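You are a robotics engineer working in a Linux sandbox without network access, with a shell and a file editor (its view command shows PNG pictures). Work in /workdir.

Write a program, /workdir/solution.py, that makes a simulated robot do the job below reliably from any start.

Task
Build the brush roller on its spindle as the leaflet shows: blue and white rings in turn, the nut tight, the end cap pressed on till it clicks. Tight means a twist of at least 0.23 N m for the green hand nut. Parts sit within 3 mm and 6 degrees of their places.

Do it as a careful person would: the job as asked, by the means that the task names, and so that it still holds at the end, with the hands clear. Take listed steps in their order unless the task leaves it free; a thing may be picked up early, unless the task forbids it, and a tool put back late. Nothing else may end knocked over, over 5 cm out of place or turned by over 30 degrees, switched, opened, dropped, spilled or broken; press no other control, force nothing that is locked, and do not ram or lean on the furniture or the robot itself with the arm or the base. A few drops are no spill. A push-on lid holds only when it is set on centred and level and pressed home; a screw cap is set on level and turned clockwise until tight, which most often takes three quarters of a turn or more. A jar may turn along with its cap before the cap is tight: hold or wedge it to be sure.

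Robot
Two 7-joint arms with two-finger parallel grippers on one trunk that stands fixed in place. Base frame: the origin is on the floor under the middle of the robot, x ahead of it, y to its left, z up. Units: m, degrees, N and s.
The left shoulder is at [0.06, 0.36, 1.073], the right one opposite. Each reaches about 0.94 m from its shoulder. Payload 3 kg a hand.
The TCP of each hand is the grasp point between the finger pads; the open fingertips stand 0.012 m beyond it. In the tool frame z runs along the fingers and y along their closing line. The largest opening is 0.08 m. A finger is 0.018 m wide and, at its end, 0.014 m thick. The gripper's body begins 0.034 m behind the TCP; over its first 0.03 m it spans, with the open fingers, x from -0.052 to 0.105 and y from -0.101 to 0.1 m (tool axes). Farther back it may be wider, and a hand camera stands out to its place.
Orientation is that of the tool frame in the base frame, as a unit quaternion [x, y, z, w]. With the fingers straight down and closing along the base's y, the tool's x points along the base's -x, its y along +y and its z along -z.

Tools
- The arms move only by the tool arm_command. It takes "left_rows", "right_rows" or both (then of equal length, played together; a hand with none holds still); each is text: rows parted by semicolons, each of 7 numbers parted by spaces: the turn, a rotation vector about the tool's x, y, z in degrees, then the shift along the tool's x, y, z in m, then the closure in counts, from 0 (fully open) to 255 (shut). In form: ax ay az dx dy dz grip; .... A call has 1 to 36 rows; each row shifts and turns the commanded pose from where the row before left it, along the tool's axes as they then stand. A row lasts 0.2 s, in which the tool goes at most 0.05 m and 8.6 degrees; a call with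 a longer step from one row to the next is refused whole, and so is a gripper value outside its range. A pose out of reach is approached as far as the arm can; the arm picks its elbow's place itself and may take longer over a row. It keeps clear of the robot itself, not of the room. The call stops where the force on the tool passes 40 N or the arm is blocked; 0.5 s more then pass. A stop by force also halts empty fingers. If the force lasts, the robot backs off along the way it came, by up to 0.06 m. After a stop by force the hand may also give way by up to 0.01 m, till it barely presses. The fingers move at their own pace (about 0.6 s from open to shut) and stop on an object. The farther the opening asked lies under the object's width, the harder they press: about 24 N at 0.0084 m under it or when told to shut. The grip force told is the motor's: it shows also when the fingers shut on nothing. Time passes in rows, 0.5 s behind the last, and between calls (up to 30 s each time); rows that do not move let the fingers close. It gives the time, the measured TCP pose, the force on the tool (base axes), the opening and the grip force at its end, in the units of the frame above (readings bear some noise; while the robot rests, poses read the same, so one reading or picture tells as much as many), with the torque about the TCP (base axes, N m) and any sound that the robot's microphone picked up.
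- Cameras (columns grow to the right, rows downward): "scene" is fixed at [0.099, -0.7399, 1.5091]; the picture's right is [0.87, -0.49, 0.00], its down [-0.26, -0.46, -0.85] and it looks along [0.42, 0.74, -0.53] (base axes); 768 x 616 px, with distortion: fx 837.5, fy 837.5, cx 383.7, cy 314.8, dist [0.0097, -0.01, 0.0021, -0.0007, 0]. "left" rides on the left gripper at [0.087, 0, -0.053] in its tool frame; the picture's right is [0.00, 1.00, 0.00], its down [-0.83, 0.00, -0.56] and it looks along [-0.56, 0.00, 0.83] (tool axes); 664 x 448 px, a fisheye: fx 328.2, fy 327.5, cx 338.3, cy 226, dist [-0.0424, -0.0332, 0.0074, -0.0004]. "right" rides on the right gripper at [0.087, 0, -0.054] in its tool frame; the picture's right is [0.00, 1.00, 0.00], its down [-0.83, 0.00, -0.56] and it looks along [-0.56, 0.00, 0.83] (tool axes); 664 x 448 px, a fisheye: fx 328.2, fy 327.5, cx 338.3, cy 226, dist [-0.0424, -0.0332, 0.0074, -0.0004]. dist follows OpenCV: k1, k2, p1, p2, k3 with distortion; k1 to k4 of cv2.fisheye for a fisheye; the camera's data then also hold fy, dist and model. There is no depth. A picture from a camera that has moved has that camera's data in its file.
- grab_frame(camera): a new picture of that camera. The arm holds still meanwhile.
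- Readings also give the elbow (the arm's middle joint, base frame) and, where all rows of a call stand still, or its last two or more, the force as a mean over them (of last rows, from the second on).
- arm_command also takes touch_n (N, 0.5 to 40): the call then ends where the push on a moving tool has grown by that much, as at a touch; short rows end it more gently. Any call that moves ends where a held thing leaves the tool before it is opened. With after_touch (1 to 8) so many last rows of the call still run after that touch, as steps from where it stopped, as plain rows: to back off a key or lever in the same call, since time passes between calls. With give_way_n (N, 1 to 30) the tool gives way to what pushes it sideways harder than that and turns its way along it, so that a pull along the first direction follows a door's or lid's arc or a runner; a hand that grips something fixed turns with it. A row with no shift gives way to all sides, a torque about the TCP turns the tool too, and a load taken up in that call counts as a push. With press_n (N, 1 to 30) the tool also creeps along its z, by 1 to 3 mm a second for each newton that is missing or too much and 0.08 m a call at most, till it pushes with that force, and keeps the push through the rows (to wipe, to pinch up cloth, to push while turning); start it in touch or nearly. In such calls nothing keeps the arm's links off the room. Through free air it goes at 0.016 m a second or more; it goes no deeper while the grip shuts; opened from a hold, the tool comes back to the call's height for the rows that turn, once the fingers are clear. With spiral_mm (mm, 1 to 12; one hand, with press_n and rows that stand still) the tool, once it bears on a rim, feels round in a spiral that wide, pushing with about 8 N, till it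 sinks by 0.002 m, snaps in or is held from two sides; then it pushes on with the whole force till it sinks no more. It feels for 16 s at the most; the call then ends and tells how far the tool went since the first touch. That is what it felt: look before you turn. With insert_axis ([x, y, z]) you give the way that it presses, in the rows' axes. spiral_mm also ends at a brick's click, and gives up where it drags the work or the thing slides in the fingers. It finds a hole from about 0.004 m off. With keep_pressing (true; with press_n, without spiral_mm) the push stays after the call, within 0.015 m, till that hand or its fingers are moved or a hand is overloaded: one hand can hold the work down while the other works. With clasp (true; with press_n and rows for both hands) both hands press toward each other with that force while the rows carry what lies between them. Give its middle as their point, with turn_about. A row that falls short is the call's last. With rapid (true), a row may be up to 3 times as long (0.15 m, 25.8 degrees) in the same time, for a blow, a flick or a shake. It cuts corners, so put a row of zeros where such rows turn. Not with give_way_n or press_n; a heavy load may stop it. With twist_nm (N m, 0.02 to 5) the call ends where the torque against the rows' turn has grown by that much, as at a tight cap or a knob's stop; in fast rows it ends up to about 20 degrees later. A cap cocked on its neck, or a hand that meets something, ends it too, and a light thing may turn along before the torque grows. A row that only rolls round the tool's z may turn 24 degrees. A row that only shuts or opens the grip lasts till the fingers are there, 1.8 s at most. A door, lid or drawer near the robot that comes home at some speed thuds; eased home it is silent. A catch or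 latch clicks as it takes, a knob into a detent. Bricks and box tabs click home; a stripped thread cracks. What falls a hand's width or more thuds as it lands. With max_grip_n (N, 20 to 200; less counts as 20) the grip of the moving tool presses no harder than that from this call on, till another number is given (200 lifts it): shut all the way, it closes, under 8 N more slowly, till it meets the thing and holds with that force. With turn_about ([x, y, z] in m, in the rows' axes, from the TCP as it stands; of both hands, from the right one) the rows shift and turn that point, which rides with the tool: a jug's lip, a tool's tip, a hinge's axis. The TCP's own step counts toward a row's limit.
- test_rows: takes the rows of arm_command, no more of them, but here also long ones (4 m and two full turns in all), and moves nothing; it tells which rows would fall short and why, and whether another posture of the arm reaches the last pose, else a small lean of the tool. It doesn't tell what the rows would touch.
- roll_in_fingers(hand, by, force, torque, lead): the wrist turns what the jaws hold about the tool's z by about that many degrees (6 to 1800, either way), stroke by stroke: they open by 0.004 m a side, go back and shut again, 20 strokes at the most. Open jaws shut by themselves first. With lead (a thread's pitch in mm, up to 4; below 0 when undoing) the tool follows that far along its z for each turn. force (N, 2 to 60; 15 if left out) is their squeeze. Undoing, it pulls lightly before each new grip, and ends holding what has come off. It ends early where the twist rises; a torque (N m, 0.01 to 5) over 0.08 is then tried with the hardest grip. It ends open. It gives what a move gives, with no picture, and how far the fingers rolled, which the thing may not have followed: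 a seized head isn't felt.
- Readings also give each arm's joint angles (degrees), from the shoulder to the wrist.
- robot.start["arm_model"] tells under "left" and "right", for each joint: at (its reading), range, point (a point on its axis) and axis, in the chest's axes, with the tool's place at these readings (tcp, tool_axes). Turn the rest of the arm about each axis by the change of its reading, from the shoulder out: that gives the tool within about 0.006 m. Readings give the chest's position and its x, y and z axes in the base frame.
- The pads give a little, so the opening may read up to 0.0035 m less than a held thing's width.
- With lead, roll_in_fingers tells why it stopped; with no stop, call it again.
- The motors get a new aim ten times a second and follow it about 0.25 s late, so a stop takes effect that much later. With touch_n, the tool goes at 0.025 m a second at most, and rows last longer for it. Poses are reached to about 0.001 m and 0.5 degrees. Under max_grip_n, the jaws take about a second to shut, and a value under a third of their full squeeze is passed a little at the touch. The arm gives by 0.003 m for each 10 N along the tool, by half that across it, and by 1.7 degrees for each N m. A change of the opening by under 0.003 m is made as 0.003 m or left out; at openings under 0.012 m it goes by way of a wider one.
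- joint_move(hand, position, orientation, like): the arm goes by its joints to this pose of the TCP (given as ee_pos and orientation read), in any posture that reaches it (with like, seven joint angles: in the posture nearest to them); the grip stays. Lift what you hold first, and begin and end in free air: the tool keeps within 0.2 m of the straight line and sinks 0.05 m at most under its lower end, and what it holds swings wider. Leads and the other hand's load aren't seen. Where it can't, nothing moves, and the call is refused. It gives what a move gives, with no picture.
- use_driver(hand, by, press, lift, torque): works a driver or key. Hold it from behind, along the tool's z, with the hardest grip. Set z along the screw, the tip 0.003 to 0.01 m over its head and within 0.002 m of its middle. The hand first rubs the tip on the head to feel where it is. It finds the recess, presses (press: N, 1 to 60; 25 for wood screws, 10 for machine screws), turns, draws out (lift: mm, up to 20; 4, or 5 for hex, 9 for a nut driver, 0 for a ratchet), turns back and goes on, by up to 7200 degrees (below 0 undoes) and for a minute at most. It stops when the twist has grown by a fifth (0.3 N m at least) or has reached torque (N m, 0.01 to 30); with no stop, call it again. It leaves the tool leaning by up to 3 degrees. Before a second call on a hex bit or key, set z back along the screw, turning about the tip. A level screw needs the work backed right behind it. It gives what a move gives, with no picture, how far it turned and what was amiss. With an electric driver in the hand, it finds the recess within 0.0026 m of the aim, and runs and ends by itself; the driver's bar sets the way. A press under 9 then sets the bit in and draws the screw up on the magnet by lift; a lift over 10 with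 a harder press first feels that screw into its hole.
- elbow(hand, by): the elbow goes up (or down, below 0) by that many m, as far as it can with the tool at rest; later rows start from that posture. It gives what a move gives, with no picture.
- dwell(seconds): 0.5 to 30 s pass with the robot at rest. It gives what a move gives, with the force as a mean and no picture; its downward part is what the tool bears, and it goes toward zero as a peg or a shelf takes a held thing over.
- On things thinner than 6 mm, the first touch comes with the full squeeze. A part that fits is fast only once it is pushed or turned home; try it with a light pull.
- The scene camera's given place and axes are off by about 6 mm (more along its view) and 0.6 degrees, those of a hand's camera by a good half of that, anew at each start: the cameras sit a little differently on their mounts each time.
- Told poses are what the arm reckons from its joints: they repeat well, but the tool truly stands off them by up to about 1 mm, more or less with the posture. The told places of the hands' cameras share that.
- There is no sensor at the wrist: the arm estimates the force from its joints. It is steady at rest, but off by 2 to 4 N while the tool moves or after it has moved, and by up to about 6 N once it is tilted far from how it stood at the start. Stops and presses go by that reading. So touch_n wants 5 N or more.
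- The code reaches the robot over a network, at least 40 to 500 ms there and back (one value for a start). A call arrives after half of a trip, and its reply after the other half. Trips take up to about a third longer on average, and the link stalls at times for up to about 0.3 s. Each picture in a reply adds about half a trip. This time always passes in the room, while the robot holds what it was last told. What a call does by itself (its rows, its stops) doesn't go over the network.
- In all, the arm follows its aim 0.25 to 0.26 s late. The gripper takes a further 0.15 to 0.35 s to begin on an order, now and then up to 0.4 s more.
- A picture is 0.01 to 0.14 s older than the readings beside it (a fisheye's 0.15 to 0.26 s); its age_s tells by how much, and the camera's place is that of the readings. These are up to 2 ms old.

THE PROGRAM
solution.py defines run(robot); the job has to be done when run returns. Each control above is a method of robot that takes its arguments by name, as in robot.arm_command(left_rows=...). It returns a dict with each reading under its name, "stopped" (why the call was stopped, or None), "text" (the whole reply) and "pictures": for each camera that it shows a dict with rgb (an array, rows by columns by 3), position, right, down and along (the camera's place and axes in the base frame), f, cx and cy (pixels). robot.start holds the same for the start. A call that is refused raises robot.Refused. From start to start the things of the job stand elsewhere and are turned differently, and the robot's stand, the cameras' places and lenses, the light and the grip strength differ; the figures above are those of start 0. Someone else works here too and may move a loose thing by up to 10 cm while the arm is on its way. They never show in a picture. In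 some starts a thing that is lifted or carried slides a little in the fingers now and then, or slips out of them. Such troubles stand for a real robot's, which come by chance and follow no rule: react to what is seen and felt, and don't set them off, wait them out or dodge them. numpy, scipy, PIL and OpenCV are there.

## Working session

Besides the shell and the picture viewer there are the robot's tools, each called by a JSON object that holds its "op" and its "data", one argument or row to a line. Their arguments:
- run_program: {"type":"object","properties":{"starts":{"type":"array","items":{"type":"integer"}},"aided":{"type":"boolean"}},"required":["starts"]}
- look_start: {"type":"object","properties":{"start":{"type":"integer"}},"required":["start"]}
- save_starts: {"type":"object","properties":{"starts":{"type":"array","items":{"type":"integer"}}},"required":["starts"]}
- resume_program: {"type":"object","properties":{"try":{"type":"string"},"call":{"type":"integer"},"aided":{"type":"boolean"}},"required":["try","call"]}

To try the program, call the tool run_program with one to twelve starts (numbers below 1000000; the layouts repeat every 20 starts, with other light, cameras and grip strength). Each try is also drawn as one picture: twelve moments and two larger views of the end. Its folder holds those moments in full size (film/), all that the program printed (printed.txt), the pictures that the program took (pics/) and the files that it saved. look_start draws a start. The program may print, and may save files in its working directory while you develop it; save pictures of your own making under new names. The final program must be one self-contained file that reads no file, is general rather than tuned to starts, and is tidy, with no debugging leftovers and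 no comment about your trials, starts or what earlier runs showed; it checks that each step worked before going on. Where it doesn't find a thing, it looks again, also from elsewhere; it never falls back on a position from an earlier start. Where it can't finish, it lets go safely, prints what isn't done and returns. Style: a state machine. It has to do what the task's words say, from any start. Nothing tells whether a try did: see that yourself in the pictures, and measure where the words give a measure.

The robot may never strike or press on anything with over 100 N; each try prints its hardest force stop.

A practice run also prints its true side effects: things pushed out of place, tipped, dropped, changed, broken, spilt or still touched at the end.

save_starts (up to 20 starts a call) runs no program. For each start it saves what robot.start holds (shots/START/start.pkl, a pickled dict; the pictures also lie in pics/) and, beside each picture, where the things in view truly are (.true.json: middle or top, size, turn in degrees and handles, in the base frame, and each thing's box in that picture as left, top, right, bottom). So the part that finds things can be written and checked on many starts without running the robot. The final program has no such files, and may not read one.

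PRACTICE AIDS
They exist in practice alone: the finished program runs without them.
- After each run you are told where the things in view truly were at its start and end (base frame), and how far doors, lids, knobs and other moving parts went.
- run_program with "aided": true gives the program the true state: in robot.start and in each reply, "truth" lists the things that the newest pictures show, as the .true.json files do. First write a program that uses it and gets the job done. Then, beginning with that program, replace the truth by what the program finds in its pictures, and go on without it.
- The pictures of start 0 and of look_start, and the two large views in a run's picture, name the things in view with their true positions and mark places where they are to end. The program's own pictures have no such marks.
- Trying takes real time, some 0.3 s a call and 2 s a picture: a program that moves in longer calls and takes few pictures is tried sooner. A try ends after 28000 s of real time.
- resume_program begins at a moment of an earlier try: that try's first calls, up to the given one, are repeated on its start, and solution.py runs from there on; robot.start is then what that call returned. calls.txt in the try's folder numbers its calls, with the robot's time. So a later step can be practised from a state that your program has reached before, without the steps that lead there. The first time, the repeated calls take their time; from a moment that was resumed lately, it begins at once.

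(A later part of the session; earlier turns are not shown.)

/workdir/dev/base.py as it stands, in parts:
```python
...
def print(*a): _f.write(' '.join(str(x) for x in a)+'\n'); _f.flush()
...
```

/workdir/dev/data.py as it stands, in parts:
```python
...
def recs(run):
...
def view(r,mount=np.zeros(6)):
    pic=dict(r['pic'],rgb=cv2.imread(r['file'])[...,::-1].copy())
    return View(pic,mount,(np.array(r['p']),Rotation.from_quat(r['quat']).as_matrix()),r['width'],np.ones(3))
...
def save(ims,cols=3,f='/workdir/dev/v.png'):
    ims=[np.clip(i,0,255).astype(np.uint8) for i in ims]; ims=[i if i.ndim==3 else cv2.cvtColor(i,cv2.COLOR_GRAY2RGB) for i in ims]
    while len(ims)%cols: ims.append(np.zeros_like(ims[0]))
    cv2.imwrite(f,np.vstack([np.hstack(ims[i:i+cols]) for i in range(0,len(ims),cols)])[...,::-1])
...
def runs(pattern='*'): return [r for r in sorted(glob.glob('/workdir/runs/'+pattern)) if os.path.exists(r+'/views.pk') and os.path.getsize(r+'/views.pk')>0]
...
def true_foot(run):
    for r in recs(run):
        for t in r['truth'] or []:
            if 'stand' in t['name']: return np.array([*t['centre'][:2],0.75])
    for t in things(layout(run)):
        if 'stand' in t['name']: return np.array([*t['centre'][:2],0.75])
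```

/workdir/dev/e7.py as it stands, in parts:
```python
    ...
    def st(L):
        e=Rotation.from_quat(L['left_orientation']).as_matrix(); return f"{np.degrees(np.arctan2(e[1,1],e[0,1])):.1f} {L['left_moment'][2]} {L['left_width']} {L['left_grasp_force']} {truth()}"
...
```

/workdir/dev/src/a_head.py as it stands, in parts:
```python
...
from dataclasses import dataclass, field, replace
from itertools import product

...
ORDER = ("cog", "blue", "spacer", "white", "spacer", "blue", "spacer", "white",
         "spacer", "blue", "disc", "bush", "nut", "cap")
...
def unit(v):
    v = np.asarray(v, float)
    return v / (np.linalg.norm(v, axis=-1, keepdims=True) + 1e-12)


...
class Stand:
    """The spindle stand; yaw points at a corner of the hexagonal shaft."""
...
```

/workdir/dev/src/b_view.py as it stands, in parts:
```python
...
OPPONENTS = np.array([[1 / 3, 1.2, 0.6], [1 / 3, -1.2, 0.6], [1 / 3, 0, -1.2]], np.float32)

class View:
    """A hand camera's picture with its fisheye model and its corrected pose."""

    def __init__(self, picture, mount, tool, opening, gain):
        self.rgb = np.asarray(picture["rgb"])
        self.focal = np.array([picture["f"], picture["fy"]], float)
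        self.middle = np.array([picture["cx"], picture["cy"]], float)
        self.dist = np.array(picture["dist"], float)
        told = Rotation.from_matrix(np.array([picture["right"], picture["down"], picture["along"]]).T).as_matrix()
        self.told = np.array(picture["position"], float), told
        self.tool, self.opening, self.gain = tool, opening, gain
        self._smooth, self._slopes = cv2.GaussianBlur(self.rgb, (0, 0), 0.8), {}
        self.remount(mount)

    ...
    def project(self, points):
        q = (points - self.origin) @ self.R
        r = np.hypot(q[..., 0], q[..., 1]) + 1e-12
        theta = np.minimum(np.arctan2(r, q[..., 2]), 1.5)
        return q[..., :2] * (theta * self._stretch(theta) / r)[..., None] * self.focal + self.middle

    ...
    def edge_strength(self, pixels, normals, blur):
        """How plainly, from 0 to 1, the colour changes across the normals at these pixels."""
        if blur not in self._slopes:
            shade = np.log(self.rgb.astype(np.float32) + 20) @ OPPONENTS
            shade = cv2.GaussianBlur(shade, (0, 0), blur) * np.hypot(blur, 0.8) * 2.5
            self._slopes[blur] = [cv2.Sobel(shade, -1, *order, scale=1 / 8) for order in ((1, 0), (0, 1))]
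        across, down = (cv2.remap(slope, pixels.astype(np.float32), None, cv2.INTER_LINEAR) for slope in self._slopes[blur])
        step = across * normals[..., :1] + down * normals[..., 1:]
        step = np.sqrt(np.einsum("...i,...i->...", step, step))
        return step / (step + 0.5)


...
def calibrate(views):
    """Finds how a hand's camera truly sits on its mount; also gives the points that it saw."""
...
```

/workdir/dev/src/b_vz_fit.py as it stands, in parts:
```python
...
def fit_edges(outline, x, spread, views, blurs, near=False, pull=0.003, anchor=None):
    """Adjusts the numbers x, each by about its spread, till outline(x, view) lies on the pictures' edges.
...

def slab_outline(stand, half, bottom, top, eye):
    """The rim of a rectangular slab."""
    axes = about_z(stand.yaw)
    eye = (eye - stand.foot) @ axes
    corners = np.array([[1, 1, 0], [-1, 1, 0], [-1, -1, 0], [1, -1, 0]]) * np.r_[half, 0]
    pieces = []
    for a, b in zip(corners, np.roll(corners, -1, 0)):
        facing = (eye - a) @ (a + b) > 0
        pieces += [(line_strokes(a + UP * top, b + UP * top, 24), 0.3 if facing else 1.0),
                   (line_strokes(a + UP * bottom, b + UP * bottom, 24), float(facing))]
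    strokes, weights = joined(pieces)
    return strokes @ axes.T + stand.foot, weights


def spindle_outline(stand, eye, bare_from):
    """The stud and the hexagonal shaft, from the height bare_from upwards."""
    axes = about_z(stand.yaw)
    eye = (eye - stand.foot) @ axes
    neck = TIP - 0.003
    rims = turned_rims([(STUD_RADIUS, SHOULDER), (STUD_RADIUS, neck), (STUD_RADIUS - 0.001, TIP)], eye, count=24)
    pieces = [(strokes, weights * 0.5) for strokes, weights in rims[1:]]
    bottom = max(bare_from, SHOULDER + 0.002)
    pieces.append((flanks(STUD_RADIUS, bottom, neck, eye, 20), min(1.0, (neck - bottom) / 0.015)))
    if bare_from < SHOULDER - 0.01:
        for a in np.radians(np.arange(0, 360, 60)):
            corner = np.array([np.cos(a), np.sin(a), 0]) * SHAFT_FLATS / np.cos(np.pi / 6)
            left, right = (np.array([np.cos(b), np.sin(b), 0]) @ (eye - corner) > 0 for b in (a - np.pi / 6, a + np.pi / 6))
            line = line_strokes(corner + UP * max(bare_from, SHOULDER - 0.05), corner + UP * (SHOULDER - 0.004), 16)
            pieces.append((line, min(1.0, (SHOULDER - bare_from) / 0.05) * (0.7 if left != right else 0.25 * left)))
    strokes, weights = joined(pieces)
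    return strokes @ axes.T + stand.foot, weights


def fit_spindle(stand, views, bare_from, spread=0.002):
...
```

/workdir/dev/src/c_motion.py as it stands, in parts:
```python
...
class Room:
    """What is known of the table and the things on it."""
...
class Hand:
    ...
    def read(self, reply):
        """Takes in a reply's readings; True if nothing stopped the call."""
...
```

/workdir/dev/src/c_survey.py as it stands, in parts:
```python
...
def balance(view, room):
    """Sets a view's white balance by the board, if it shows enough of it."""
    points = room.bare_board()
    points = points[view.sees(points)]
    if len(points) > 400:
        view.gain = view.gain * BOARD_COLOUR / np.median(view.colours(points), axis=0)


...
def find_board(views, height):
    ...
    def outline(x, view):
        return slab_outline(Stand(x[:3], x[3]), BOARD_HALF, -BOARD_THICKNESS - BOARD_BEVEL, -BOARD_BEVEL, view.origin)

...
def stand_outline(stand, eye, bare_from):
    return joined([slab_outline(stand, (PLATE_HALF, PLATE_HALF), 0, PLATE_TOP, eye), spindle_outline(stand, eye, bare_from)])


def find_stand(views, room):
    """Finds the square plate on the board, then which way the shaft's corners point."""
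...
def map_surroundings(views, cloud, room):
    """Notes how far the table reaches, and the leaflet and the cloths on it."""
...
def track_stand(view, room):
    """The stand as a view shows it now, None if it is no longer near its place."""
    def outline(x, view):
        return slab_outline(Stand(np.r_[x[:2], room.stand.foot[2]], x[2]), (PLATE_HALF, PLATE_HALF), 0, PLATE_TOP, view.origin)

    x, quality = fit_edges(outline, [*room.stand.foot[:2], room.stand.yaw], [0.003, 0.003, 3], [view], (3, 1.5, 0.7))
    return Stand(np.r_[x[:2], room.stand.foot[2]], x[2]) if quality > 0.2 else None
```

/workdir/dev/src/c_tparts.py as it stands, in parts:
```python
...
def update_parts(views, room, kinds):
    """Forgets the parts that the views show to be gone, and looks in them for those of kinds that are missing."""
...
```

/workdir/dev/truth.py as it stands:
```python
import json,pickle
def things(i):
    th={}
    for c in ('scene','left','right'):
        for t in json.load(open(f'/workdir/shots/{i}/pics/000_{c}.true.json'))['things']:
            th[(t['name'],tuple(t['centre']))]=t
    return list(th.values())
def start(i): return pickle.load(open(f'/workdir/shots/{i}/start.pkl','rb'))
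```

View /workdir/start0/pics/000_scene.png

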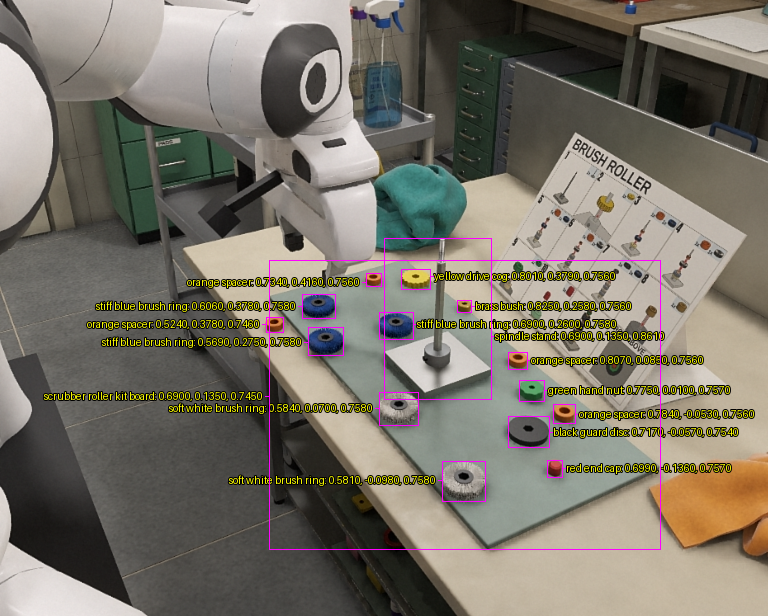

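```bash
cd /workdir && cat dev/t14.py dev/t15.py && ls runs && cat runs/009_start43/printed.txt; tail -3 runs/009_start43/log.txt; free -m; python dev/sumlog.py '009*'
```

```text
from t7 import *
def survey(run,verbose=True):
    V,M=surveys(run); foot=true_foot(run); views=V['left']+V['right']; r=Room(); t0=time.time()
    r.board,qb=find_board(views,0.745)
    for v in views: balance(v,r)
    r.stand,qs=find_stand(views,r)
    map_surroundings(views,np.vstack([M[h][1] for h in M]),r)
    if verbose: print(run[-11:],'board',((r.board.foot-foot)*1000).round(1),round(r.board.yaw,1),round(qb,2),'stand',((r.stand.foot-foot)*1000).round(1),round(r.stand.yaw,1),round(qs,2))
    return r,V,M
if __name__=='__main__':
  # colours of white / disc on their faces and sides
  for run in runs('00[678]*'):
    r,V,M=survey(run); foot=true_foot(run); views=V['left']+V['right']
    T=[true_part(t,foot) for t in parts_of(things(layout(run)))]
    for k in ('white','disc'):
        p=[p for p in T if p.kind==k][0]; out=[]
        for v in views:
            if shows(v,p,r):
                c=v.colours(p.centre+np.vstack([rim_strokes(p.shape.radius*s,p.shape.height/2,24)[:,0] for s in(0.68,0.85)]))
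                out.append(np.percentile(c.mean(-1),[10,50,90]).round().astype(int).tolist())
        print('  ',k,str(out).replace(', ',' '))
from t14 import *
ims=[]
for run in runs(sys.argv[1]):
    r,V,M=survey(run,False); foot=true_foot(run); views=V['left']+V['right']; t0=time.time()
    update_parts(views,r,ORDER); dt=time.time()-t0
    T=[true_part(t,foot) for t in parts_of(things(layout(run)))]; left=list(r.parts); err=[]
    for p in T:
        m=[q for q in left if q.kind==p.kind and np.linalg.norm(q.centre-p.centre)<0.015]
        if m:
            q=m[0]; left.remove(q); err.append([*(q.centre-p.centre)*1000,angle(q.axis,p.axis),q.quality*100])
            if angle(q.axis,p.axis)>5 or p.axis[2]<0.99 or np.abs(err[-1][:3]).max()>2.5: print('   ',p.kind,round(angle(p.axis,UP)),np.round(err[-1],1),q.note)
        else: print('   missed',p.kind,p.centre)
    err=np.array(err)
    print(run[-11:],f'{dt:.0f}s mean',err.mean(0).round(1),'max',np.abs(err).max(0).round(1),'minq',err[:,4].min().round(),'extra',[(q.kind,q.centre.round(3).tolist(),q.note) for q in left])
    im=np.nan_to_num(plan_picture(views,at_height(PLAN,0.757))); im[~r.ground]*=0.5
    P=r.clutter.data
    for p in P[np.argsort(P[:,2])]:
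        i,j=((p[:2]-PLAN[0,0])/CELL).round().astype(int)
        if 0<=i<im.shape[0] and 0<=j<im.shape[1]: im[i:i+1,j:j+2]=(min(255,max(0,p[2]-0.74)*2500),0,255)
    ims.append(cv2.resize(im,None,fx=.88,fy=.88))
save(ims[:9],3)
002_start12
003_start0
004_start5
005_start9
006_start20
006_start26
006_start31
006_start37
007_start1
007_start11
007_start12
008_start40
008_start43
008_start46
008_start57
009_start12
009_start20
009_start43
009_start57
010_start20
011_start20
   identify 0.3s blue [0.5935, 0.2026, 0.7578] tilt=0 q=0.59 err=[-1.5, 0.6, -0.2] tilt=0 
   identify 0.5s blue [0.4685, 0.3007, 0.7484] tilt=0 q=0.60 err=[-1.5, 0.7, 0.4] tilt=0 [(0, np.float64(0.6), 0.99), (5, np.float64(0.6), 0.99)]
   identify 1.6s spacer [0.4937, 0.148, 0.7538] tilt=39 q=0.60 err=[-1.3, 0.0, -0.2] tilt=38 [(34, np.float64(0.6), 1.0), (36, np.float64(0.6), 1.0), (39, np.float64(0.6), 1.0), (0, np.float64(0.54), 0.99)]
               total        used        free      shared  buff/cache   available
Mem:            3984         314        3698          13         190        3669
Swap:              0           0           0
## 009_start12 runs 452 t 873.0 mounts [[1.4, -3.3, 3.3, 1.1, -1.2, -0.2], [-2.1, 1.5, -1.6, 1.1, -3.2, -2.0]]
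   1 blue choose approach take withdraw [#66 LEFT 1.0628] lost check (find_on_spindle none) A B
   2 spacer choose approach (still_there none) withdraw choose search A (slid [-0.3, 1.0, 4.3]) B
   12 nut A B tighten [#409 torque 0.9603] [#410 torque 0.9605] release check
   13 cap A B press_cap [#445 touch 0.9928] [snap] check
   min {'find_stand': (0.36, 'cog'), 'identify': (0.4, 'cog'), 'fit_part': (0.43, 'white'), 'fit_spindle': (0.32, 'bush'), 'find_on_spindle': (0.31, 'white'), 'like': (0.67, 'white')} proud [-2.5, -2.4, -2.8, -4.3, -2.3, -2.9, -3.0, -4.4, -2.5, -2.6, -2.2, -2.5, 4.2, 6.4, -3.1, -1.7, -2.5]
## 009_start20 runs 417 t 873.3 mounts [[0.9, -1.6, -3.2, -1.6, -4.3, 2.4], [2.9, -0.2, 7.2, -5.5, -2.7, -1.2]]
   0 cog A thread [#50 touch 0.9486] [#51 sank 0.9378] release check
   12 nut A B tighten [#372 torque 0.9603] [#373 torque 0.9598] release check
   13 cap A thread [#399 touch 0.979] release check press_cap [#410 touch 0.9928] [snap] check
   min {'find_stand': (0.34, 'cog'), 'identify': (0.42, 'disc'), 'fit_part': (0.38, 'disc'), 'fit_spindle': (0.28, 'spacer'), 'find_on_spindle': (0.32, 'white'), 'like': (0.78, 'white')} proud [-4.0, -4.3, -2.5, -3.5, -3.2, -5.0, -4.0, -4.8, -3.7, -4.6, -2.6, -3.4, 3.8, 6.4, -3.3, -0.7, -2.6]
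## 009_start43 NO END
   0 cog survey
   min {'find_stand': (0.35, 'cog'), 'identify': (0.58, 'cog')} proud None
## 009_start57 NO END
   0 cog survey
   min {'find_stand': (0.34, 'cog')} proud None
```

```bash
cd /workdir/dev && cat > t19.py <<'E'
from t14 import *
import resource
def rss(s): print(s,resource.getrusage(resource.RUSAGE_SELF).ru_maxrss//1024,'MB',round(time.process_time(),1),'s')
run='/workdir/runs/009_start43'; rss('start')
R=[r for r in recs(run) if 'survey' in r['tag']]
V={h:[view(r) for r in R if r['hand']==h] for h in('left','right')}; rss('views')
M={h:calibrate(V[h]) for h in V}; rss('calib')
views=V['left']+V['right']; r=Room()
r.board,qb=find_board(views,0.745); rss('board')
for v in views: balance(v,r)
r.stand,qs=find_stand(views,r); rss('stand')
map_surroundings(views,np.vstack([M[h][1] for h in M]),r); rss('map')
update_parts(views,r,ORDER); rss('parts')
print(len(r.parts))
E
python t19.py
python - <<'E'
import re
p='/workdir/dev/src/b_view.py'; s=open(p).read()
s=s.replace("""        self._smooth, self._slopes = cv2.GaussianBlur(self.rgb, (0, 0), 0.8), {}
""","""        self._smooth = cv2.GaussianBlur(self.rgb, (0, 0), 0.8)
""")
old=s[s.index("        if blur not in self._slopes:"):s.index("        step = across * normals")]
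s=s.replace(old,"""        across, down = (cv2.remap(slope, pixels.astype(np.float32), None, cv2.INTER_LINEAR)
                        for slope in colour_slopes(self, blur))
""")
s=s.replace('''class View:
''','''@lru_cache(maxsize=16)
def colour_slopes(view, blur):
    shade = np.log(view.rgb.astype(np.float32) + 20) @ OPPONENTS
    shade = cv2.GaussianBlur(shade, (0, 0), blur) * np.float32(np.hypot(blur, 0.8) * 2.5)
    return [cv2.Sobel(shade, -1, *order, scale=1 / 8) for order in ((1, 0), (0, 1))]


class View:
''')
open(p,'w').write(s)
p='/workdir/dev/src/a_head.py'; s=open(p).read()
s=s.replace("from itertools import product","from functools import lru_cache\nfrom itertools import product")
open(p,'w').write(s)
E
python t19.py
```

```text
start 101 MB 0.5 s
views 120 MB 0.6 s
calib 194 MB 2.4 s
board 805 MB 3.6 s
stand 1105 MB 4.7 s
map 1193 MB 5.4 s
parts 1494 MB 12.7 s
14
start 101 MB 0.4 s
views 120 MB 0.5 s
calib 194 MB 2.3 s
board 260 MB 3.1 s
stand 280 MB 4.1 s
map 350 MB 4.8 s
parts 350 MB 12.3 s
14
```

```bash
cd /workdir && grep -E "find_stand|track_stand|fit_spindle" runs/009_start12/log.txt | head -40; grep -E "find_stand|track_stand|fit_spindle" runs/009_start20/log.txt | head -40; cd dev; python - <<'E'
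from data import *
for run in runs('009_start[12]*'):
    R=recs(run); 
    print(run,[ (t['name'],t['centre'],t.get('yaw'),t.get('size')) for r in (R[0],R[-1]) for t in r['truth'] if 'stand' in t['name']])
E
```

```text
   find_stand 7.7s [0.6398, -0.0649, 0.75] yaw=-0.6 q=0.36
   fit_spindle 0.1s [0.6399, -0.0648, 0.7512] q=0.43 shift=[0.1, 0.1, 1.1]
   track_stand 0.1s [0.6427, -0.0664, 0.75] yaw=-0.1
   track_stand 0.0s [0.6429, -0.0661, 0.75] yaw=0.0
   fit_spindle 0.1s [0.6401, -0.0649, 0.7508] q=0.38 shift=[-2.7, 1.2, 0.8]
   track_stand 0.1s [0.6424, -0.0666, 0.75] yaw=-0.1
   find_stand 0.9s [0.6405, -0.0658, 0.75] yaw=-0.2 q=0.38
   fit_spindle 0.1s [0.6394, -0.0653, 0.7494] q=0.39 shift=[-1.1, 0.4, -0.6]
   track_stand 0.1s [0.6424, -0.0657, 0.75] yaw=0.0
   fit_spindle 0.1s [0.6396, -0.0654, 0.7491] q=0.36 shift=[-2.8, 0.3, -1.0]
   track_stand 0.1s [0.6426, -0.066, 0.75] yaw=-0.0
   fit_spindle 0.1s [0.6405, -0.0652, 0.7508] q=0.39 shift=[-2.2, 0.8, 0.8]
   track_stand 0.1s [0.6428, -0.0666, 0.75] yaw=-0.2
   fit_spindle 0.1s [0.6404, -0.065, 0.7504] q=0.40 shift=[-2.5, 1.6, 0.4]
   track_stand 0.1s [0.6431, -0.0661, 0.75] yaw=0.0
   fit_spindle 0.1s [0.6396, -0.0656, 0.7495] q=0.39 shift=[-3.5, 0.5, -0.5]
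   track_stand 0.0s [0.6426, -0.066, 0.75] yaw=-0.1
   fit_spindle 0.1s [0.6398, -0.0654, 0.7492] q=0.38 shift=[-2.8, 0.6, -0.8]
   track_stand 0.1s [0.6426, -0.0659, 0.75] yaw=0.1
   fit_spindle 0.1s [0.6404, -0.065, 0.7508] q=0.37 shift=[-2.2, 0.8, 0.8]
   track_stand 0.1s [0.6429, -0.0664, 0.75] yaw=-0.1
   fit_spindle 0.1s [0.6404, -0.065, 0.7504] q=0.43 shift=[-2.5, 1.4, 0.4]
   track_stand 0.0s [0.643, -0.0664, 0.75] yaw=-0.1
   fit_spindle 0.1s [0.6397, -0.065, 0.749] q=0.44 shift=[-3.3, 1.4, -1.0]
   track_stand 0.1s [0.6426, -0.0655, 0.75] yaw=0.2
   fit_spindle 0.1s [0.6403, -0.065, 0.7508] q=0.32 shift=[-2.2, 0.5, 0.8]
   track_stand 0.0s [0.6431, -0.0661, 0.75] yaw=-0.1
   fit_spindle 0.0s [0.6396, -0.0652, 0.7491] q=0.44 shift=[-3.4, 0.9, -0.9]
   track_stand 0.0s [0.6424, -0.0657, 0.75] yaw=-0.1
   track_stand 0.1s [0.6424, -0.0656, 0.75] yaw=0.3
   fit_spindle 0.0s [0.6395, -0.0653, 0.7491] q=0.50 shift=[-2.9, 0.3, -0.9]
   track_stand 0.1s [0.6426, -0.0656, 0.75] yaw=0.4
   track_stand 0.1s [0.6424, -0.066, 0.75] yaw=0.4
   find_stand 1.6s [0.6901, 0.1353, 0.7491] yaw=0.4 q=0.34
   fit_spindle 0.1s [0.6893, 0.1352, 0.7488] q=0.36 shift=[-0.8, -0.1, -0.3]
   track_stand 0.1s [0.6924, 0.1347, 0.7491] yaw=-0.1
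   fit_spindle 0.1s [0.6891, 0.1351, 0.7487] q=0.39 shift=[-3.2, 0.4, -0.4]
   track_stand 0.0s [0.6922, 0.1345, 0.7491] yaw=-0.1
   fit_spindle 0.1s [0.6899, 0.1355, 0.7489] q=0.36 shift=[-2.2, 1.0, -0.2]
   track_stand 0.1s [0.6934, 0.1362, 0.7491] yaw=0.0
   fit_spindle 0.1s [0.6894, 0.135, 0.7485] q=0.34 shift=[-4.0, -1.2, -0.6]
   track_stand 0.1s [0.6933, 0.1366, 0.7491] yaw=0.0
   fit_spindle 0.1s [0.6899, 0.135, 0.7496] q=0.28 shift=[-3.4, -1.6, 0.5]
   track_stand 0.1s [0.6932, 0.1363, 0.7491] yaw=0.1
   fit_spindle 0.1s [0.6895, 0.1348, 0.7485] q=0.35 shift=[-3.7, -1.5, -0.6]
   track_stand 0.0s [0.6924, 0.1348, 0.7491] yaw=0.1
   fit_spindle 0.1s [0.6894, 0.1352, 0.7488] q=0.41 shift=[-2.9, 0.4, -0.3]
   track_stand 0.0s [0.6925, 0.1346, 0.7491] yaw=0.0
   fit_spindle 0.1s [0.6895, 0.135, 0.7486] q=0.37 shift=[-3.0, 0.4, -0.5]
   track_stand 0.0s [0.6923, 0.1344, 0.7491] yaw=-0.1
   fit_spindle 0.1s [0.6894, 0.1351, 0.7488] q=0.36 shift=[-2.9, 0.7, -0.3]
   track_stand 0.1s [0.6927, 0.1347, 0.7491] yaw=-0.1
   fit_spindle 0.1s [0.6892, 0.1352, 0.7486] q=0.39 shift=[-3.4, 0.5, -0.5]
   track_stand 0.0s [0.6924, 0.1348, 0.7491] yaw=-0.3
   fit_spindle 0.1s [0.6898, 0.1353, 0.7486] q=0.43 shift=[-2.6, 0.4, -0.5]
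   track_stand 0.1s [0.693, 0.1361, 0.7491] yaw=0.1
   fit_spindle 0.1s [0.6892, 0.1351, 0.7481] q=0.39 shift=[-3.8, -1.0, -1.0]
   track_stand 0.1s [0.6923, 0.1346, 0.7491] yaw=-0.4
   fit_spindle 0.1s [0.6893, 0.135, 0.7483] q=0.44 shift=[-3.0, 0.4, -0.8]
   track_stand 0.1s [0.6921, 0.1345, 0.7491] yaw=-0.2
   track_stand 0.1s [0.6918, 0.1345, 0.7491] yaw=-0.9
   fit_spindle 0.1s [0.6895, 0.1352, 0.7487] q=0.47 shift=[-2.4, 0.7, -0.4]
   track_stand 0.1s [0.6929, 0.1364, 0.7491] yaw=-0.5
   track_stand 0.0s [0.6918, 0.1347, 0.7491] yaw=-0.7
/workdir/runs/009_start12 [('spindle stand', [0.64, -0.065, 0.861], -90.0, [0.12, 0.12, 0.223])]
/workdir/runs/009_start20 [('spindle stand', [0.69, 0.135, 0.861], -90.0, [0.12, 0.12, 0.223]), ('spindle stand', [0.69, 0.135, 0.861], -91.0, [0.12, 0.12, 0.223])]
```

```bash
cd /workdir/dev && cat > t20.py <<'E'
from data import *
run='/workdir/runs/009_start12'
R=recs(run); M=dict(left=np.array([1.4, -3.3, 3.3, 1.1, -1.2, -0.2])/1000,right=np.array([-2.1, 1.5, -1.6, 1.1, -3.2, -2.0])/1000)
C=[r for r in R if 'check' in r['tag']]
ims=[]
for r in (C[0],C[6],C[-1]):
    v=view(r,M[r['hand']]); st=Stand(np.array([0.64,-0.065,0.75]),0)
    s,w=stand_outline(st,v.origin,COLLAR_TOP)
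    px=v.project(s[w>0,0]); c=v.project(st.at(0.1))
    im=cv2.resize(v.rgb,None,fx=4,fy=4,interpolation=cv2.INTER_CUBIC)
    for u in px: cv2.circle(im,tuple(((u+.5)*4-.5).round().astype(int)),1,(255,0,0),-1)
    x0,y0=(c*4-[330,400]).astype(int); print(c,v.origin)
    ims.append(im[max(0,y0):max(0,y0)+900,x0:x0+660])
save(ims,3)
E
python t20.py
```

```text
[337.0835 207.3837] [0.5146 0.0291 1.1134]
[337.7159 204.8891] [0.5174 0.0264 1.1124]
[342.37   203.3252] [ 0.5037 -0.138   1.1186]
```

View /workdir/dev/v.png

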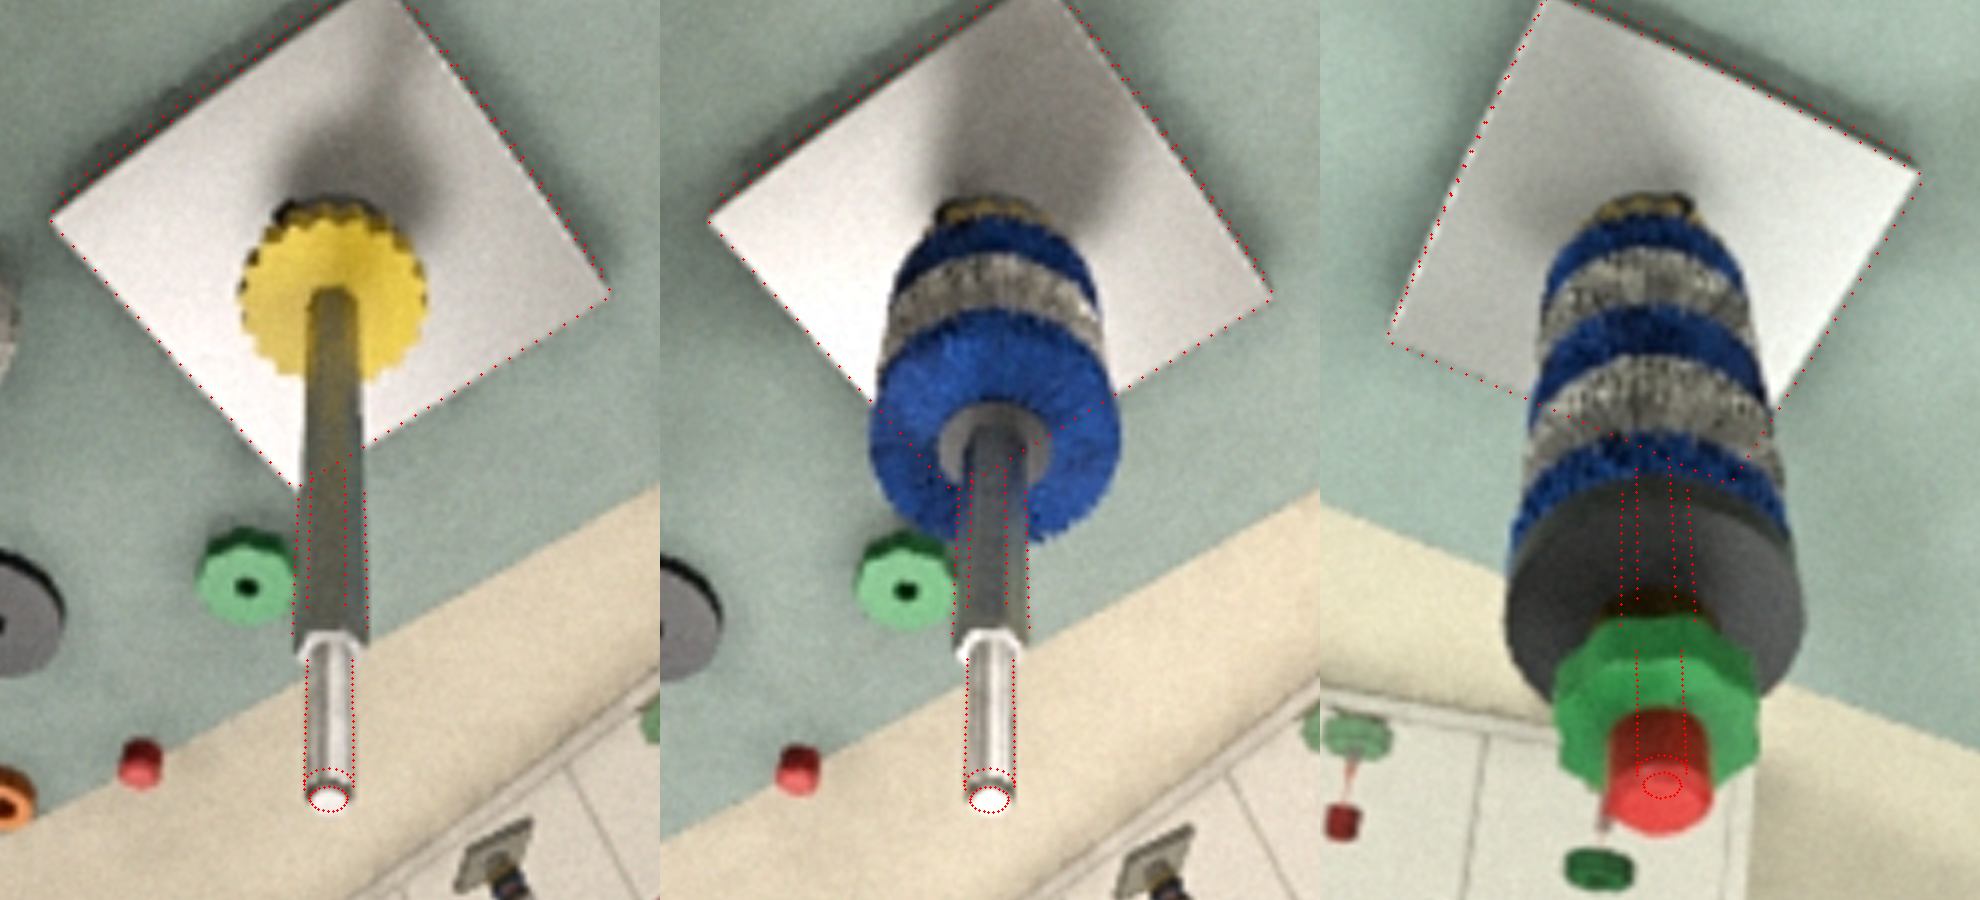

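```bash
cd /workdir/dev && python - <<'E'
p='/workdir/dev/src/b_vz_fit.py'; s=open(p).read()
s=s.replace('''def slab_outline(stand, half, bottom, top, eye):
    """The rim of a rectangular slab."""''','''def slab_outline(stand, half, bottom, top, eye, near_weights):
    """The rim of a rectangular slab; near_weights are those of the lower and upper edge of a side that faces the eye."""''')
s=s.replace('''24), 0.3 if facing else 1.0),''','''24), near_weights[1] if facing else 1.0),''')
s=s.replace('''24), float(facing))]''','''24), near_weights[0] * facing)]''')
s=s.replace('''def spindle_outline(''','''def plate_outline(stand, eye):
    return slab_outline(stand, (PLATE_HALF, PLATE_HALF), 0, PLATE_TOP, eye, (0.2, 1.0))


def spindle_outline(''')
open(p,'w').write(s)
p='/workdir/dev/src/c_survey.py'; s=open(p).read()
s=s.replace("-BOARD_BEVEL, view.origin)","-BOARD_BEVEL, view.origin, (1.0, 0.3))")
s=s.replace("slab_outline(stand, (PLATE_HALF, PLATE_HALF), 0, PLATE_TOP, eye)","plate_outline(stand, eye)")
s=s.replace("slab_outline(Stand(np.r_[x[:2], room.stand.foot[2]], x[2]), (PLATE_HALF, PLATE_HALF), 0, PLATE_TOP, view.origin)","plate_outline(Stand(np.r_[x[:2], room.stand.foot[2]], x[2]), view.origin)")
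open(p,'w').write(s)
E
cat > t21.py <<'E'
from data import *
import re,ast
for run in runs(sys.argv[1]):
    L=open(run+'/log.txt').read().strip().split('\n')[-1]
    if not L.startswith('runs'): continue
    m=ast.literal_eval(L.split('mounts')[1]); M=dict(left=np.array(m[0])/1000,right=np.array(m[1])/1000)
    R=recs(run); foot=true_foot(run); out=[]
    for r in [r for r in R if 'check' in r['tag']]:
        v=view(r,M[r['hand']]); room=Room(); room.stand=Stand(foot,0)
        st=track_stand(v,room); rad=unit((foot-v.origin)*[1,1,0])
        out.append([(st.foot-foot)@rad*1000,np.cross(rad,st.foot-foot)[2]*1000,st.yaw])
    print(run,np.mean(out,0),np.std(out,0))
E
python t21.py '009*'
```

```text
/workdir/runs/009_start12 [ 0.2296 -0.4368  0.0103] [0.8236 0.4199 0.3   ]
/workdir/runs/009_start20 [-0.1358 -0.4509 -0.2498] [0.9794 0.2622 0.2704]
```

```bash
cd /workdir && cat dev/e7.py; cat runs/011_start20/printed.txt | cut -c1-200 | head -70; grep -A14 "12 nut tighten" runs/009_start20/log.txt | cut -c1-420
```

```text
import numpy as np
from scipy.spatial.transform import Rotation
def run(robot):
    out=open('log.txt','w')
    def truth():
        T=robot.grab_frame(camera='scene')['truth']
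        return [t['yaw'] for t in T if 'nut' in t['name']][0]
    def st(L):
        e=Rotation.from_quat(L['left_orientation']).as_matrix(); return f"{np.degrees(np.arctan2(e[1,1],e[0,1])):.1f} {L['left_moment'][2]} {L['left_width']} {L['left_grasp_force']} {truth()}"
    Z=';0 0 0 0 0 0 255'*4
    L=robot.arm_command(left_rows='0 0 -20 0 0 0 84;0 0 -20 0 0 0 84;0 0 -5 0 0 0 84;0 0 0 0 0 0 84')
    L=robot.arm_command(left_rows='0 0 0 0 0 0 255'); print(st(L),file=out)
    for rep in range(2):
        for i in range(9):
            L=robot.arm_command(left_rows='0 0 -8 0 0 0 255'+Z); print('back',st(L),file=out,flush=True)
        for i in range(30):
            L=robot.arm_command(left_rows='0 0 2.6 0 0 0 255'+Z); print('fwd',st(L),file=out,flush=True)
    robot.arm_command(left_rows='0 0 0 0 0 0 84;0 0 0 0 0 0 84;0 0 0 0 0 0 84;0 0 0 0 0 -0.03 84')
===== 12 nut tighten 1
#362 612s l join p=[0.6621, 0.1453, 1.0624] e=[-20.0, 0.2, -0.2] F=[-0.7, 1.2, -0.3] Mz=0.03 w=0.08  
#363 613s l  p=[0.7101, 0.0875, 1.0135] e=[-20.4, -0.1, 0.2] F=[0.7, -0.1, -1.1] Mz=0.02 w=0.051  
#364 look l 12 nut tighten
#365 616s l  p=[0.7366, 0.1586, 1.0139] e=[-20.4, -0.1, -0.1] F=[0.9, -1.6, -0.4] Mz=-0.03 w=0.051  
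#366 look l 12 nut tighten
   find_on_spindle 0.2s nut [0.6893, 0.1352, 0.962] tilt=0 q=0.48 like=0.97 proud=6.4 err=[-0.7, 0.2, -2.0] tilt=0
#367 617s l  p=[0.6898, 0.1349, 1.0068] e=[-20.4, -0.1, 0.0] F=[0.7, 0.0, -0.5] Mz=0.0 w=0.051  
#368 618s l  p=[0.6891, 0.1353, 0.9978] e=[-19.9, -0.1, 0.0] F=[1.2, 0.2, -0.2] Mz=-0.03 w=0.051  
#369 621s l {'touch_n': 7} p=[0.6888, 0.1356, 0.9663] e=[-20.4, -0.1, -0.1] F=[0.9, -0.3, 0.3] Mz=0.04 w=0.051  
#370 688s l roll{'by': 1800, 'force': 20, 'torque': 0.35, 'lead': 1.25} p=[0.6894, 0.1356, 0.9626] e=[118.7, -0.3, -0.5] F=[1.2, 0.3, -0.2] Mz=-0.04 w=0.0536  ['fingers rolled: 1120.0', 'strokes: 7']
#371 753s l roll{'by': 1800, 'force': 20, 'torque': 0.35, 'lead': 1.25} p=[0.6886, 0.1353, 0.9603] e=[128.1, -0.5, -0.5] F=[1.1, 0.5, 0.9] Mz=0.0 w=0.0534  ['fingers rolled: 890.0', 'strokes: 6']
#372 779s l roll{'by': 1800, 'force': 20, 'torque': 0.35, 'lead': 1.25} p=[0.6891, 0.1349, 0.9603] e=[-170.5, 0.2, -0.1] F=[0.9, 0.2, -0.3] Mz=-0.05 w=0.0536 STOP the twist at the wrist rose to the torque asked for ['fingers rolled: 135.0', 'strokes: 3']
#373 796s l roll{'by': 180, 'force': 20, 'torque': 0.35, 'lead': 1.25} p=[0.6887, 0.135, 0.9598] e=[-174.8, 0.5, 0.1] F=[0.5, 0.3, 0.0] Mz=0.08 w=0.0526 STOP the twist at the wrist rose to the torque asked for ['fingers rolled: 53.0', 'strokes: 2']
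===== 12 nut release 2
#374 797s l  p=[0.6887, 0.1351, 0.9598] e=[-174.8, 0.5, 0.1] F=[0.6, 0.4, 0.0] Mz=0.1 w=0.0526  
#375 798s l  p=[0.6885, 0.1353, 1.0224] e=[-174.8, 0.5, 0.1] F=[2.1, -0.8, -1.2] Mz=-0.01 w=0.0526  
===== 12 nut check 2
#376 800s l  p=[0.6887, 0.1356, 1.0621] e=[-174.8, 0.5, 0.1] F=[0.8, 0.1, -0.8] Mz=-0.15 w=0.0526  
#377 804s l join p=[0.6257, 0.1583, 1.0627] e=[-19.6, -0.1, 0.1] F=[1.2, -0.3, -0.3] Mz=-0.02 w=0.0526  
```

```bash
cd /workdir && cat runs/011_start20/log.txt | awk '{printf "%s | ", $0} NR%4==0{print ""}'; cat runs/011_start20/printed.txt | head; ls runs/011_start20; head -c 1500 runs/009_start20/calls.txt
```

```text
-39.8 0.04 0.0354 23.2 -99.0 | back -32.1 -0.15 0.0352 22.9 -98.0 | back -24.0 -0.22 0.0346 23.4 -98.0 | back -16.0 -0.26 0.0346 23.0 -92.0 | 
back -8.1 -0.09 0.0346 22.7 -84.0 | back 0.2 -0.1 0.0346 22.8 -76.0 | back 8.0 0.06 0.0346 23.0 -68.0 | back 16.3 -0.04 0.0346 23.4 -59.0 | 
back 24.2 -0.04 0.0346 22.7 -51.0 | back 32.3 -0.01 0.0346 22.9 -43.0 | fwd 29.7 -0.08 0.0346 23.0 -46.0 | fwd 27.1 -0.08 0.0346 22.8 -49.0 | 
fwd 24.5 0.01 0.0346 23.2 -51.0 | fwd 22.0 -0.05 0.0346 22.5 -54.0 | fwd 19.3 0.04 0.0346 22.5 -56.0 | fwd 16.7 -0.07 0.0346 22.9 -59.0 | 
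fwd 14.0 -0.1 0.0346 23.3 -62.0 | fwd 11.8 -0.07 0.0346 23.1 -64.0 | fwd 8.9 0.06 0.0346 22.7 -67.0 | fwd 6.2 -0.04 0.0346 23.0 -69.0 | 
fwd 3.8 -0.01 0.0346 22.6 -72.0 | fwd 1.1 0.04 0.0346 23.3 -74.0 | fwd -1.5 -0.04 0.0346 23.1 -77.0 | fwd -3.9 0.17 0.0346 23.7 -79.0 | 
fwd -6.3 0.14 0.0346 22.4 -82.0 | fwd -8.9 0.18 0.0346 22.5 -84.0 | fwd -11.4 0.17 0.0346 23.1 -87.0 | fwd -14.0 0.22 0.0346 23.4 -89.0 | 
fwd -16.5 0.21 0.0346 22.9 -92.0 | fwd -19.3 0.17 0.0346 22.9 -94.0 | fwd -21.8 0.4 0.0346 22.5 -96.0 | fwd -24.3 0.23 0.0346 22.8 -99.0 | 
fwd -26.8 0.15 0.0346 23.2 -101.0 | fwd -29.6 0.28 0.0346 22.7 -103.0 | fwd -32.3 0.19 0.0347 22.5 -104.0 | fwd -35.0 0.29 0.0349 22.7 -104.0 | 
fwd -37.5 0.24 0.0352 22.5 -105.0 | fwd -40.2 0.28 0.0354 22.6 -105.0 | fwd -42.8 0.19 0.0354 22.9 -105.0 | fwd -45.3 0.17 0.0354 22.9 -105.0 | 
back -38.1 -0.11 0.0352 23.2 -105.0 | back -30.0 -0.13 0.0346 23.5 -105.0 | back -22.2 -0.28 0.035 23.3 -104.0 | back -14.1 -0.19 0.0354 23.1 -104.0 | 
back -6.0 -0.1 0.035 22.8 -103.0 | back 1.9 -0.19 0.0346 23.1 -103.0 | back 9.7 -0.21 0.0346 23.0 -96.0 | back 18.1 -0.12 0.0346 23.2 -88.0 | 
back 26.1 -0.13 0.0346 22.6 -80.0 | fwd 23.9 0.14 0.0346 23.3 -82.0 | fwd 21.3 0.07 0.0346 23.1 -84.0 | fwd 18.8 0.1 0.0346 22.9 -87.0 | 
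fwd 16.5 0.17 0.0346 22.7 -89.0 | fwd 13.6 0.18 0.0346 23.0 -92.0 | fwd 11.3 0.22 0.0346 23.4 -94.0 | fwd 8.8 0.31 0.0346 23.3 -96.0 | 
fwd 6.0 0.35 0.0346 22.8 -98.0 | fwd 3.7 0.35 0.0346 22.7 -100.0 | fwd 1.1 0.31 0.0346 22.8 -103.0 | fwd -1.9 0.24 0.0347 23.1 -103.0 | 
fwd -4.5 0.24 0.035 22.9 -103.0 | fwd -7.0 0.33 0.0352 22.8 -104.0 | fwd -9.7 0.27 0.0354 22.8 -104.0 | fwd -12.3 0.22 0.0354 23.1 -104.0 | 
fwd -15.0 0.19 0.0354 22.8 -104.0 | fwd -17.5 0.18 0.0354 22.7 -104.0 | fwd -20.4 0.16 0.0352 23.0 -104.0 | fwd -22.7 0.12 0.035 23.0 -104.0 | 
fwd -25.6 0.08 0.0347 23.0 -104.0 | fwd -28.2 0.11 0.0346 22.9 -104.0 | fwd -30.3 0.39 0.0346 23.2 -105.0 | fwd -33.0 0.27 0.0346 23.0 -106.0 | 
fwd -35.6 0.37 0.0349 23.1 -106.0 | fwd -38.2 0.46 0.035 22.7 -106.0 | fwd -41.1 0.21 0.0354 23.2 -107.0 | fwd -43.2 0.26 0.0354 23.0 -107.0 | 
fwd -46.0 0.15 0.0354 23.1 -107.0 | fwd -48.6 0.28 0.0354 22.8 -107.0 | fwd -51.7 0.18 0.0354 23.0 -107.0 | calls.txt
film
film.png
log.txt
pics
printed.txt
solution.py
1 2.3 s joint_move
2 3.5 s arm_command
3 6.1 s joint_move
4 7.9 s joint_move
5 10.5 s arm_command
6 10.8 s grab_frame
7 14.4 s arm_command
8 14.7 s grab_frame
9 18.3 s arm_command
10 18.6 s grab_frame
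11 22.2 s arm_command
12 22.5 s grab_frame
13 26.1 s arm_command
14 26.4 s grab_frame
15 29.2 s arm_command
16 29.5 s grab_frame
17 33.0 s joint_move
18 34.0 s joint_move
19 36.6 s arm_command
20 37.0 s grab_frame
21 40.6 s arm_command
22 40.9 s grab_frame
23 44.5 s arm_command
24 44.8 s grab_frame
25 48.4 s arm_command
26 48.7 s grab_frame
27 52.3 s arm_command
28 52.6 s grab_frame
29 55.4 s arm_command
30 55.7 s grab_frame
31 71.9 s joint_move
32 75.2 s joint_move
33 76.6 s arm_command
34 76.9 s grab_frame
35 79.7 s arm_command
36 80.0 s grab_frame
37 81.9 s arm_command
38 82.2 s grab_frame
39 85.2 s arm_command
40 87.2 s arm_command
41 89.9 s arm_command
42 92.1 s joint_move
43 94.0 s arm_command
44 94.2 s grab_frame
45 96.3 s arm_command
46 96.6 s grab_frame
47 98.2 s arm_command
48 99.3 s arm_command
49 100.3 s arm_command
50 103.2 s arm_command
51 106.8 s arm_command
52 108.3 s arm_command
53 109.7 s arm_command
54 110.9 s arm_command
55 112.6 s joint_move
56 114.0 s arm_command
57 114.3 s grab_frame
58 117.8 s joint_move
59 119.2 s arm_command
60 119.5 s grab_frame
61 122.2 s arm_command
62 122.5 s grab_frame
63 124.5 s arm_command
64 124.8 s grab_frame
65 127.6 s arm_command
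66 129.6 s arm_command
67 132.2 s arm_command
68 134.2 s joint_move
69 136.0 s arm_command
70 136
```

```bash
cd /workdir/dev && cat > t22.py <<'E'
from data import *
import re,ast
rng=np.random.default_rng(0)
for run in runs(sys.argv[1]):
    L=open(run+'/log.txt').read().strip().split('\n')[-1]
    if not L.startswith('runs'): continue
    m=ast.literal_eval(L.split('mounts')[1]); M=dict(left=np.array(m[0])/1000,right=np.array(m[1])/1000)
    R=recs(run); foot=true_foot(run); stack=COLLAR_TOP
    for i,k in enumerate(ORDER):
        V=[view(r,M[r['hand']]) for r in R if r['tag']==f'{i} {k} align'][-2:]
        st=Stand(foot,0); good=fit_spindle(st,V,stack)[1]
        def plate(st):
            f=lambda x,v: plate_outline(Stand(np.r_[x[:2],0.75],x[2]),v.origin)
            return fit_edges(f,[*st.foot[:2],0],[0.002,0.002,2],V,(3,1.5,0.7))[1]
        bad=[];badp=[]
        for j in range(10):
            a=rng.uniform(0,6.3); d=rng.uniform(0.012,0.1)*np.array([np.cos(a),np.sin(a),0])
            bad.append(fit_spindle(Stand(foot+d,0),V,stack,0.004)[1]); badp.append(plate(Stand(foot+d,0)))
        print(k,f'stud {good:.2f} bad {np.sort(bad)[-3:].round(2)} plate {plate(st):.2f} bad {np.sort(badp)[-3:].round(2)}')
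        stack=SHOULDER if k=='disc' else stack+SHAPES[k].height
E
python t22.py '009*'
```

```text
cog stud 0.43 bad [0.43 0.43 0.43] plate 0.44 bad [0.23 0.23 0.44]
blue stud 0.38 bad [0.19 0.19 0.38] plate 0.43 bad [0.13 0.21 0.22]
spacer stud 0.39 bad [0.27 0.39 0.39] plate 0.40 bad [0.19 0.21 0.22]
white stud 0.36 bad [0.19 0.19 0.27] plate 0.41 bad [0.1  0.11 0.2 ]
spacer stud 0.39 bad [0.14 0.15 0.16] plate 0.43 bad [0.12 0.13 0.19]
blue stud 0.40 bad [0.23 0.4  0.4 ] plate 0.45 bad [0.23 0.23 0.24]
spacer stud 0.39 bad [0.13 0.13 0.14] plate 0.40 bad [0.13 0.13 0.2 ]
white stud 0.38 bad [0.21 0.38 0.38] plate 0.40 bad [0.18 0.2  0.23]
spacer stud 0.37 bad [0.12 0.19 0.2 ] plate 0.39 bad [0.14 0.15 0.21]
blue stud 0.43 bad [0.2  0.22 0.43] plate 0.39 bad [0.18 0.18 0.23]
disc stud 0.44 bad [0.19 0.26 0.44] plate 0.37 bad [0.2  0.22 0.25]
bush stud 0.32 bad [0.16 0.21 0.27] plate 0.37 bad [0.2  0.22 0.22]
nut stud 0.44 bad [0.31 0.39 0.42] plate 0.37 bad [0.16 0.17 0.24]
cap stud 0.50 bad [0.26 0.34 0.5 ] plate 0.38 bad [0.18 0.21 0.28]
cog stud 0.36 bad [0.18 0.19 0.2 ] plate 0.39 bad [0.2  0.23 0.23]
blue stud 0.39 bad [0.18 0.2  0.23] plate 0.38 bad [0.16 0.17 0.21]
spacer stud 0.36 bad [0.18 0.22 0.22] plate 0.37 bad [0.12 0.12 0.2 ]
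white stud 0.34 bad [0.21 0.23 0.34] plate 0.39 bad [0.15 0.15 0.17]
spacer stud 0.28 bad [0.13 0.15 0.15] plate 0.38 bad [0.21 0.21 0.38]
blue stud 0.35 bad [0.15 0.16 0.22] plate 0.38 bad [0.18 0.19 0.19]
spacer stud 0.41 bad [0.18 0.2  0.41] plate 0.38 bad [0.14 0.18 0.37]
white stud 0.37 bad [0.19 0.26 0.3 ] plate 0.40 bad [0.19 0.22 0.22]
spacer stud 0.36 bad [0.18 0.21 0.23] plate 0.35 bad [0.13 0.17 0.21]
blue stud 0.39 bad [0.2  0.39 0.39] plate 0.36 bad [0.2  0.21 0.21]
disc stud 0.43 bad [0.15 0.19 0.2 ] plate 0.34 bad [0.17 0.17 0.23]
bush stud 0.39 bad [0.17 0.18 0.2 ] plate 0.30 bad [0.15 0.17 0.17]
nut stud 0.44 bad [0.21 0.38 0.5 ] plate 0.35 bad [0.13 0.16 0.2 ]
cap stud 0.47 bad [0.23 0.25 0.33] plate 0.29 bad [0.14 0.15 0.17]
```

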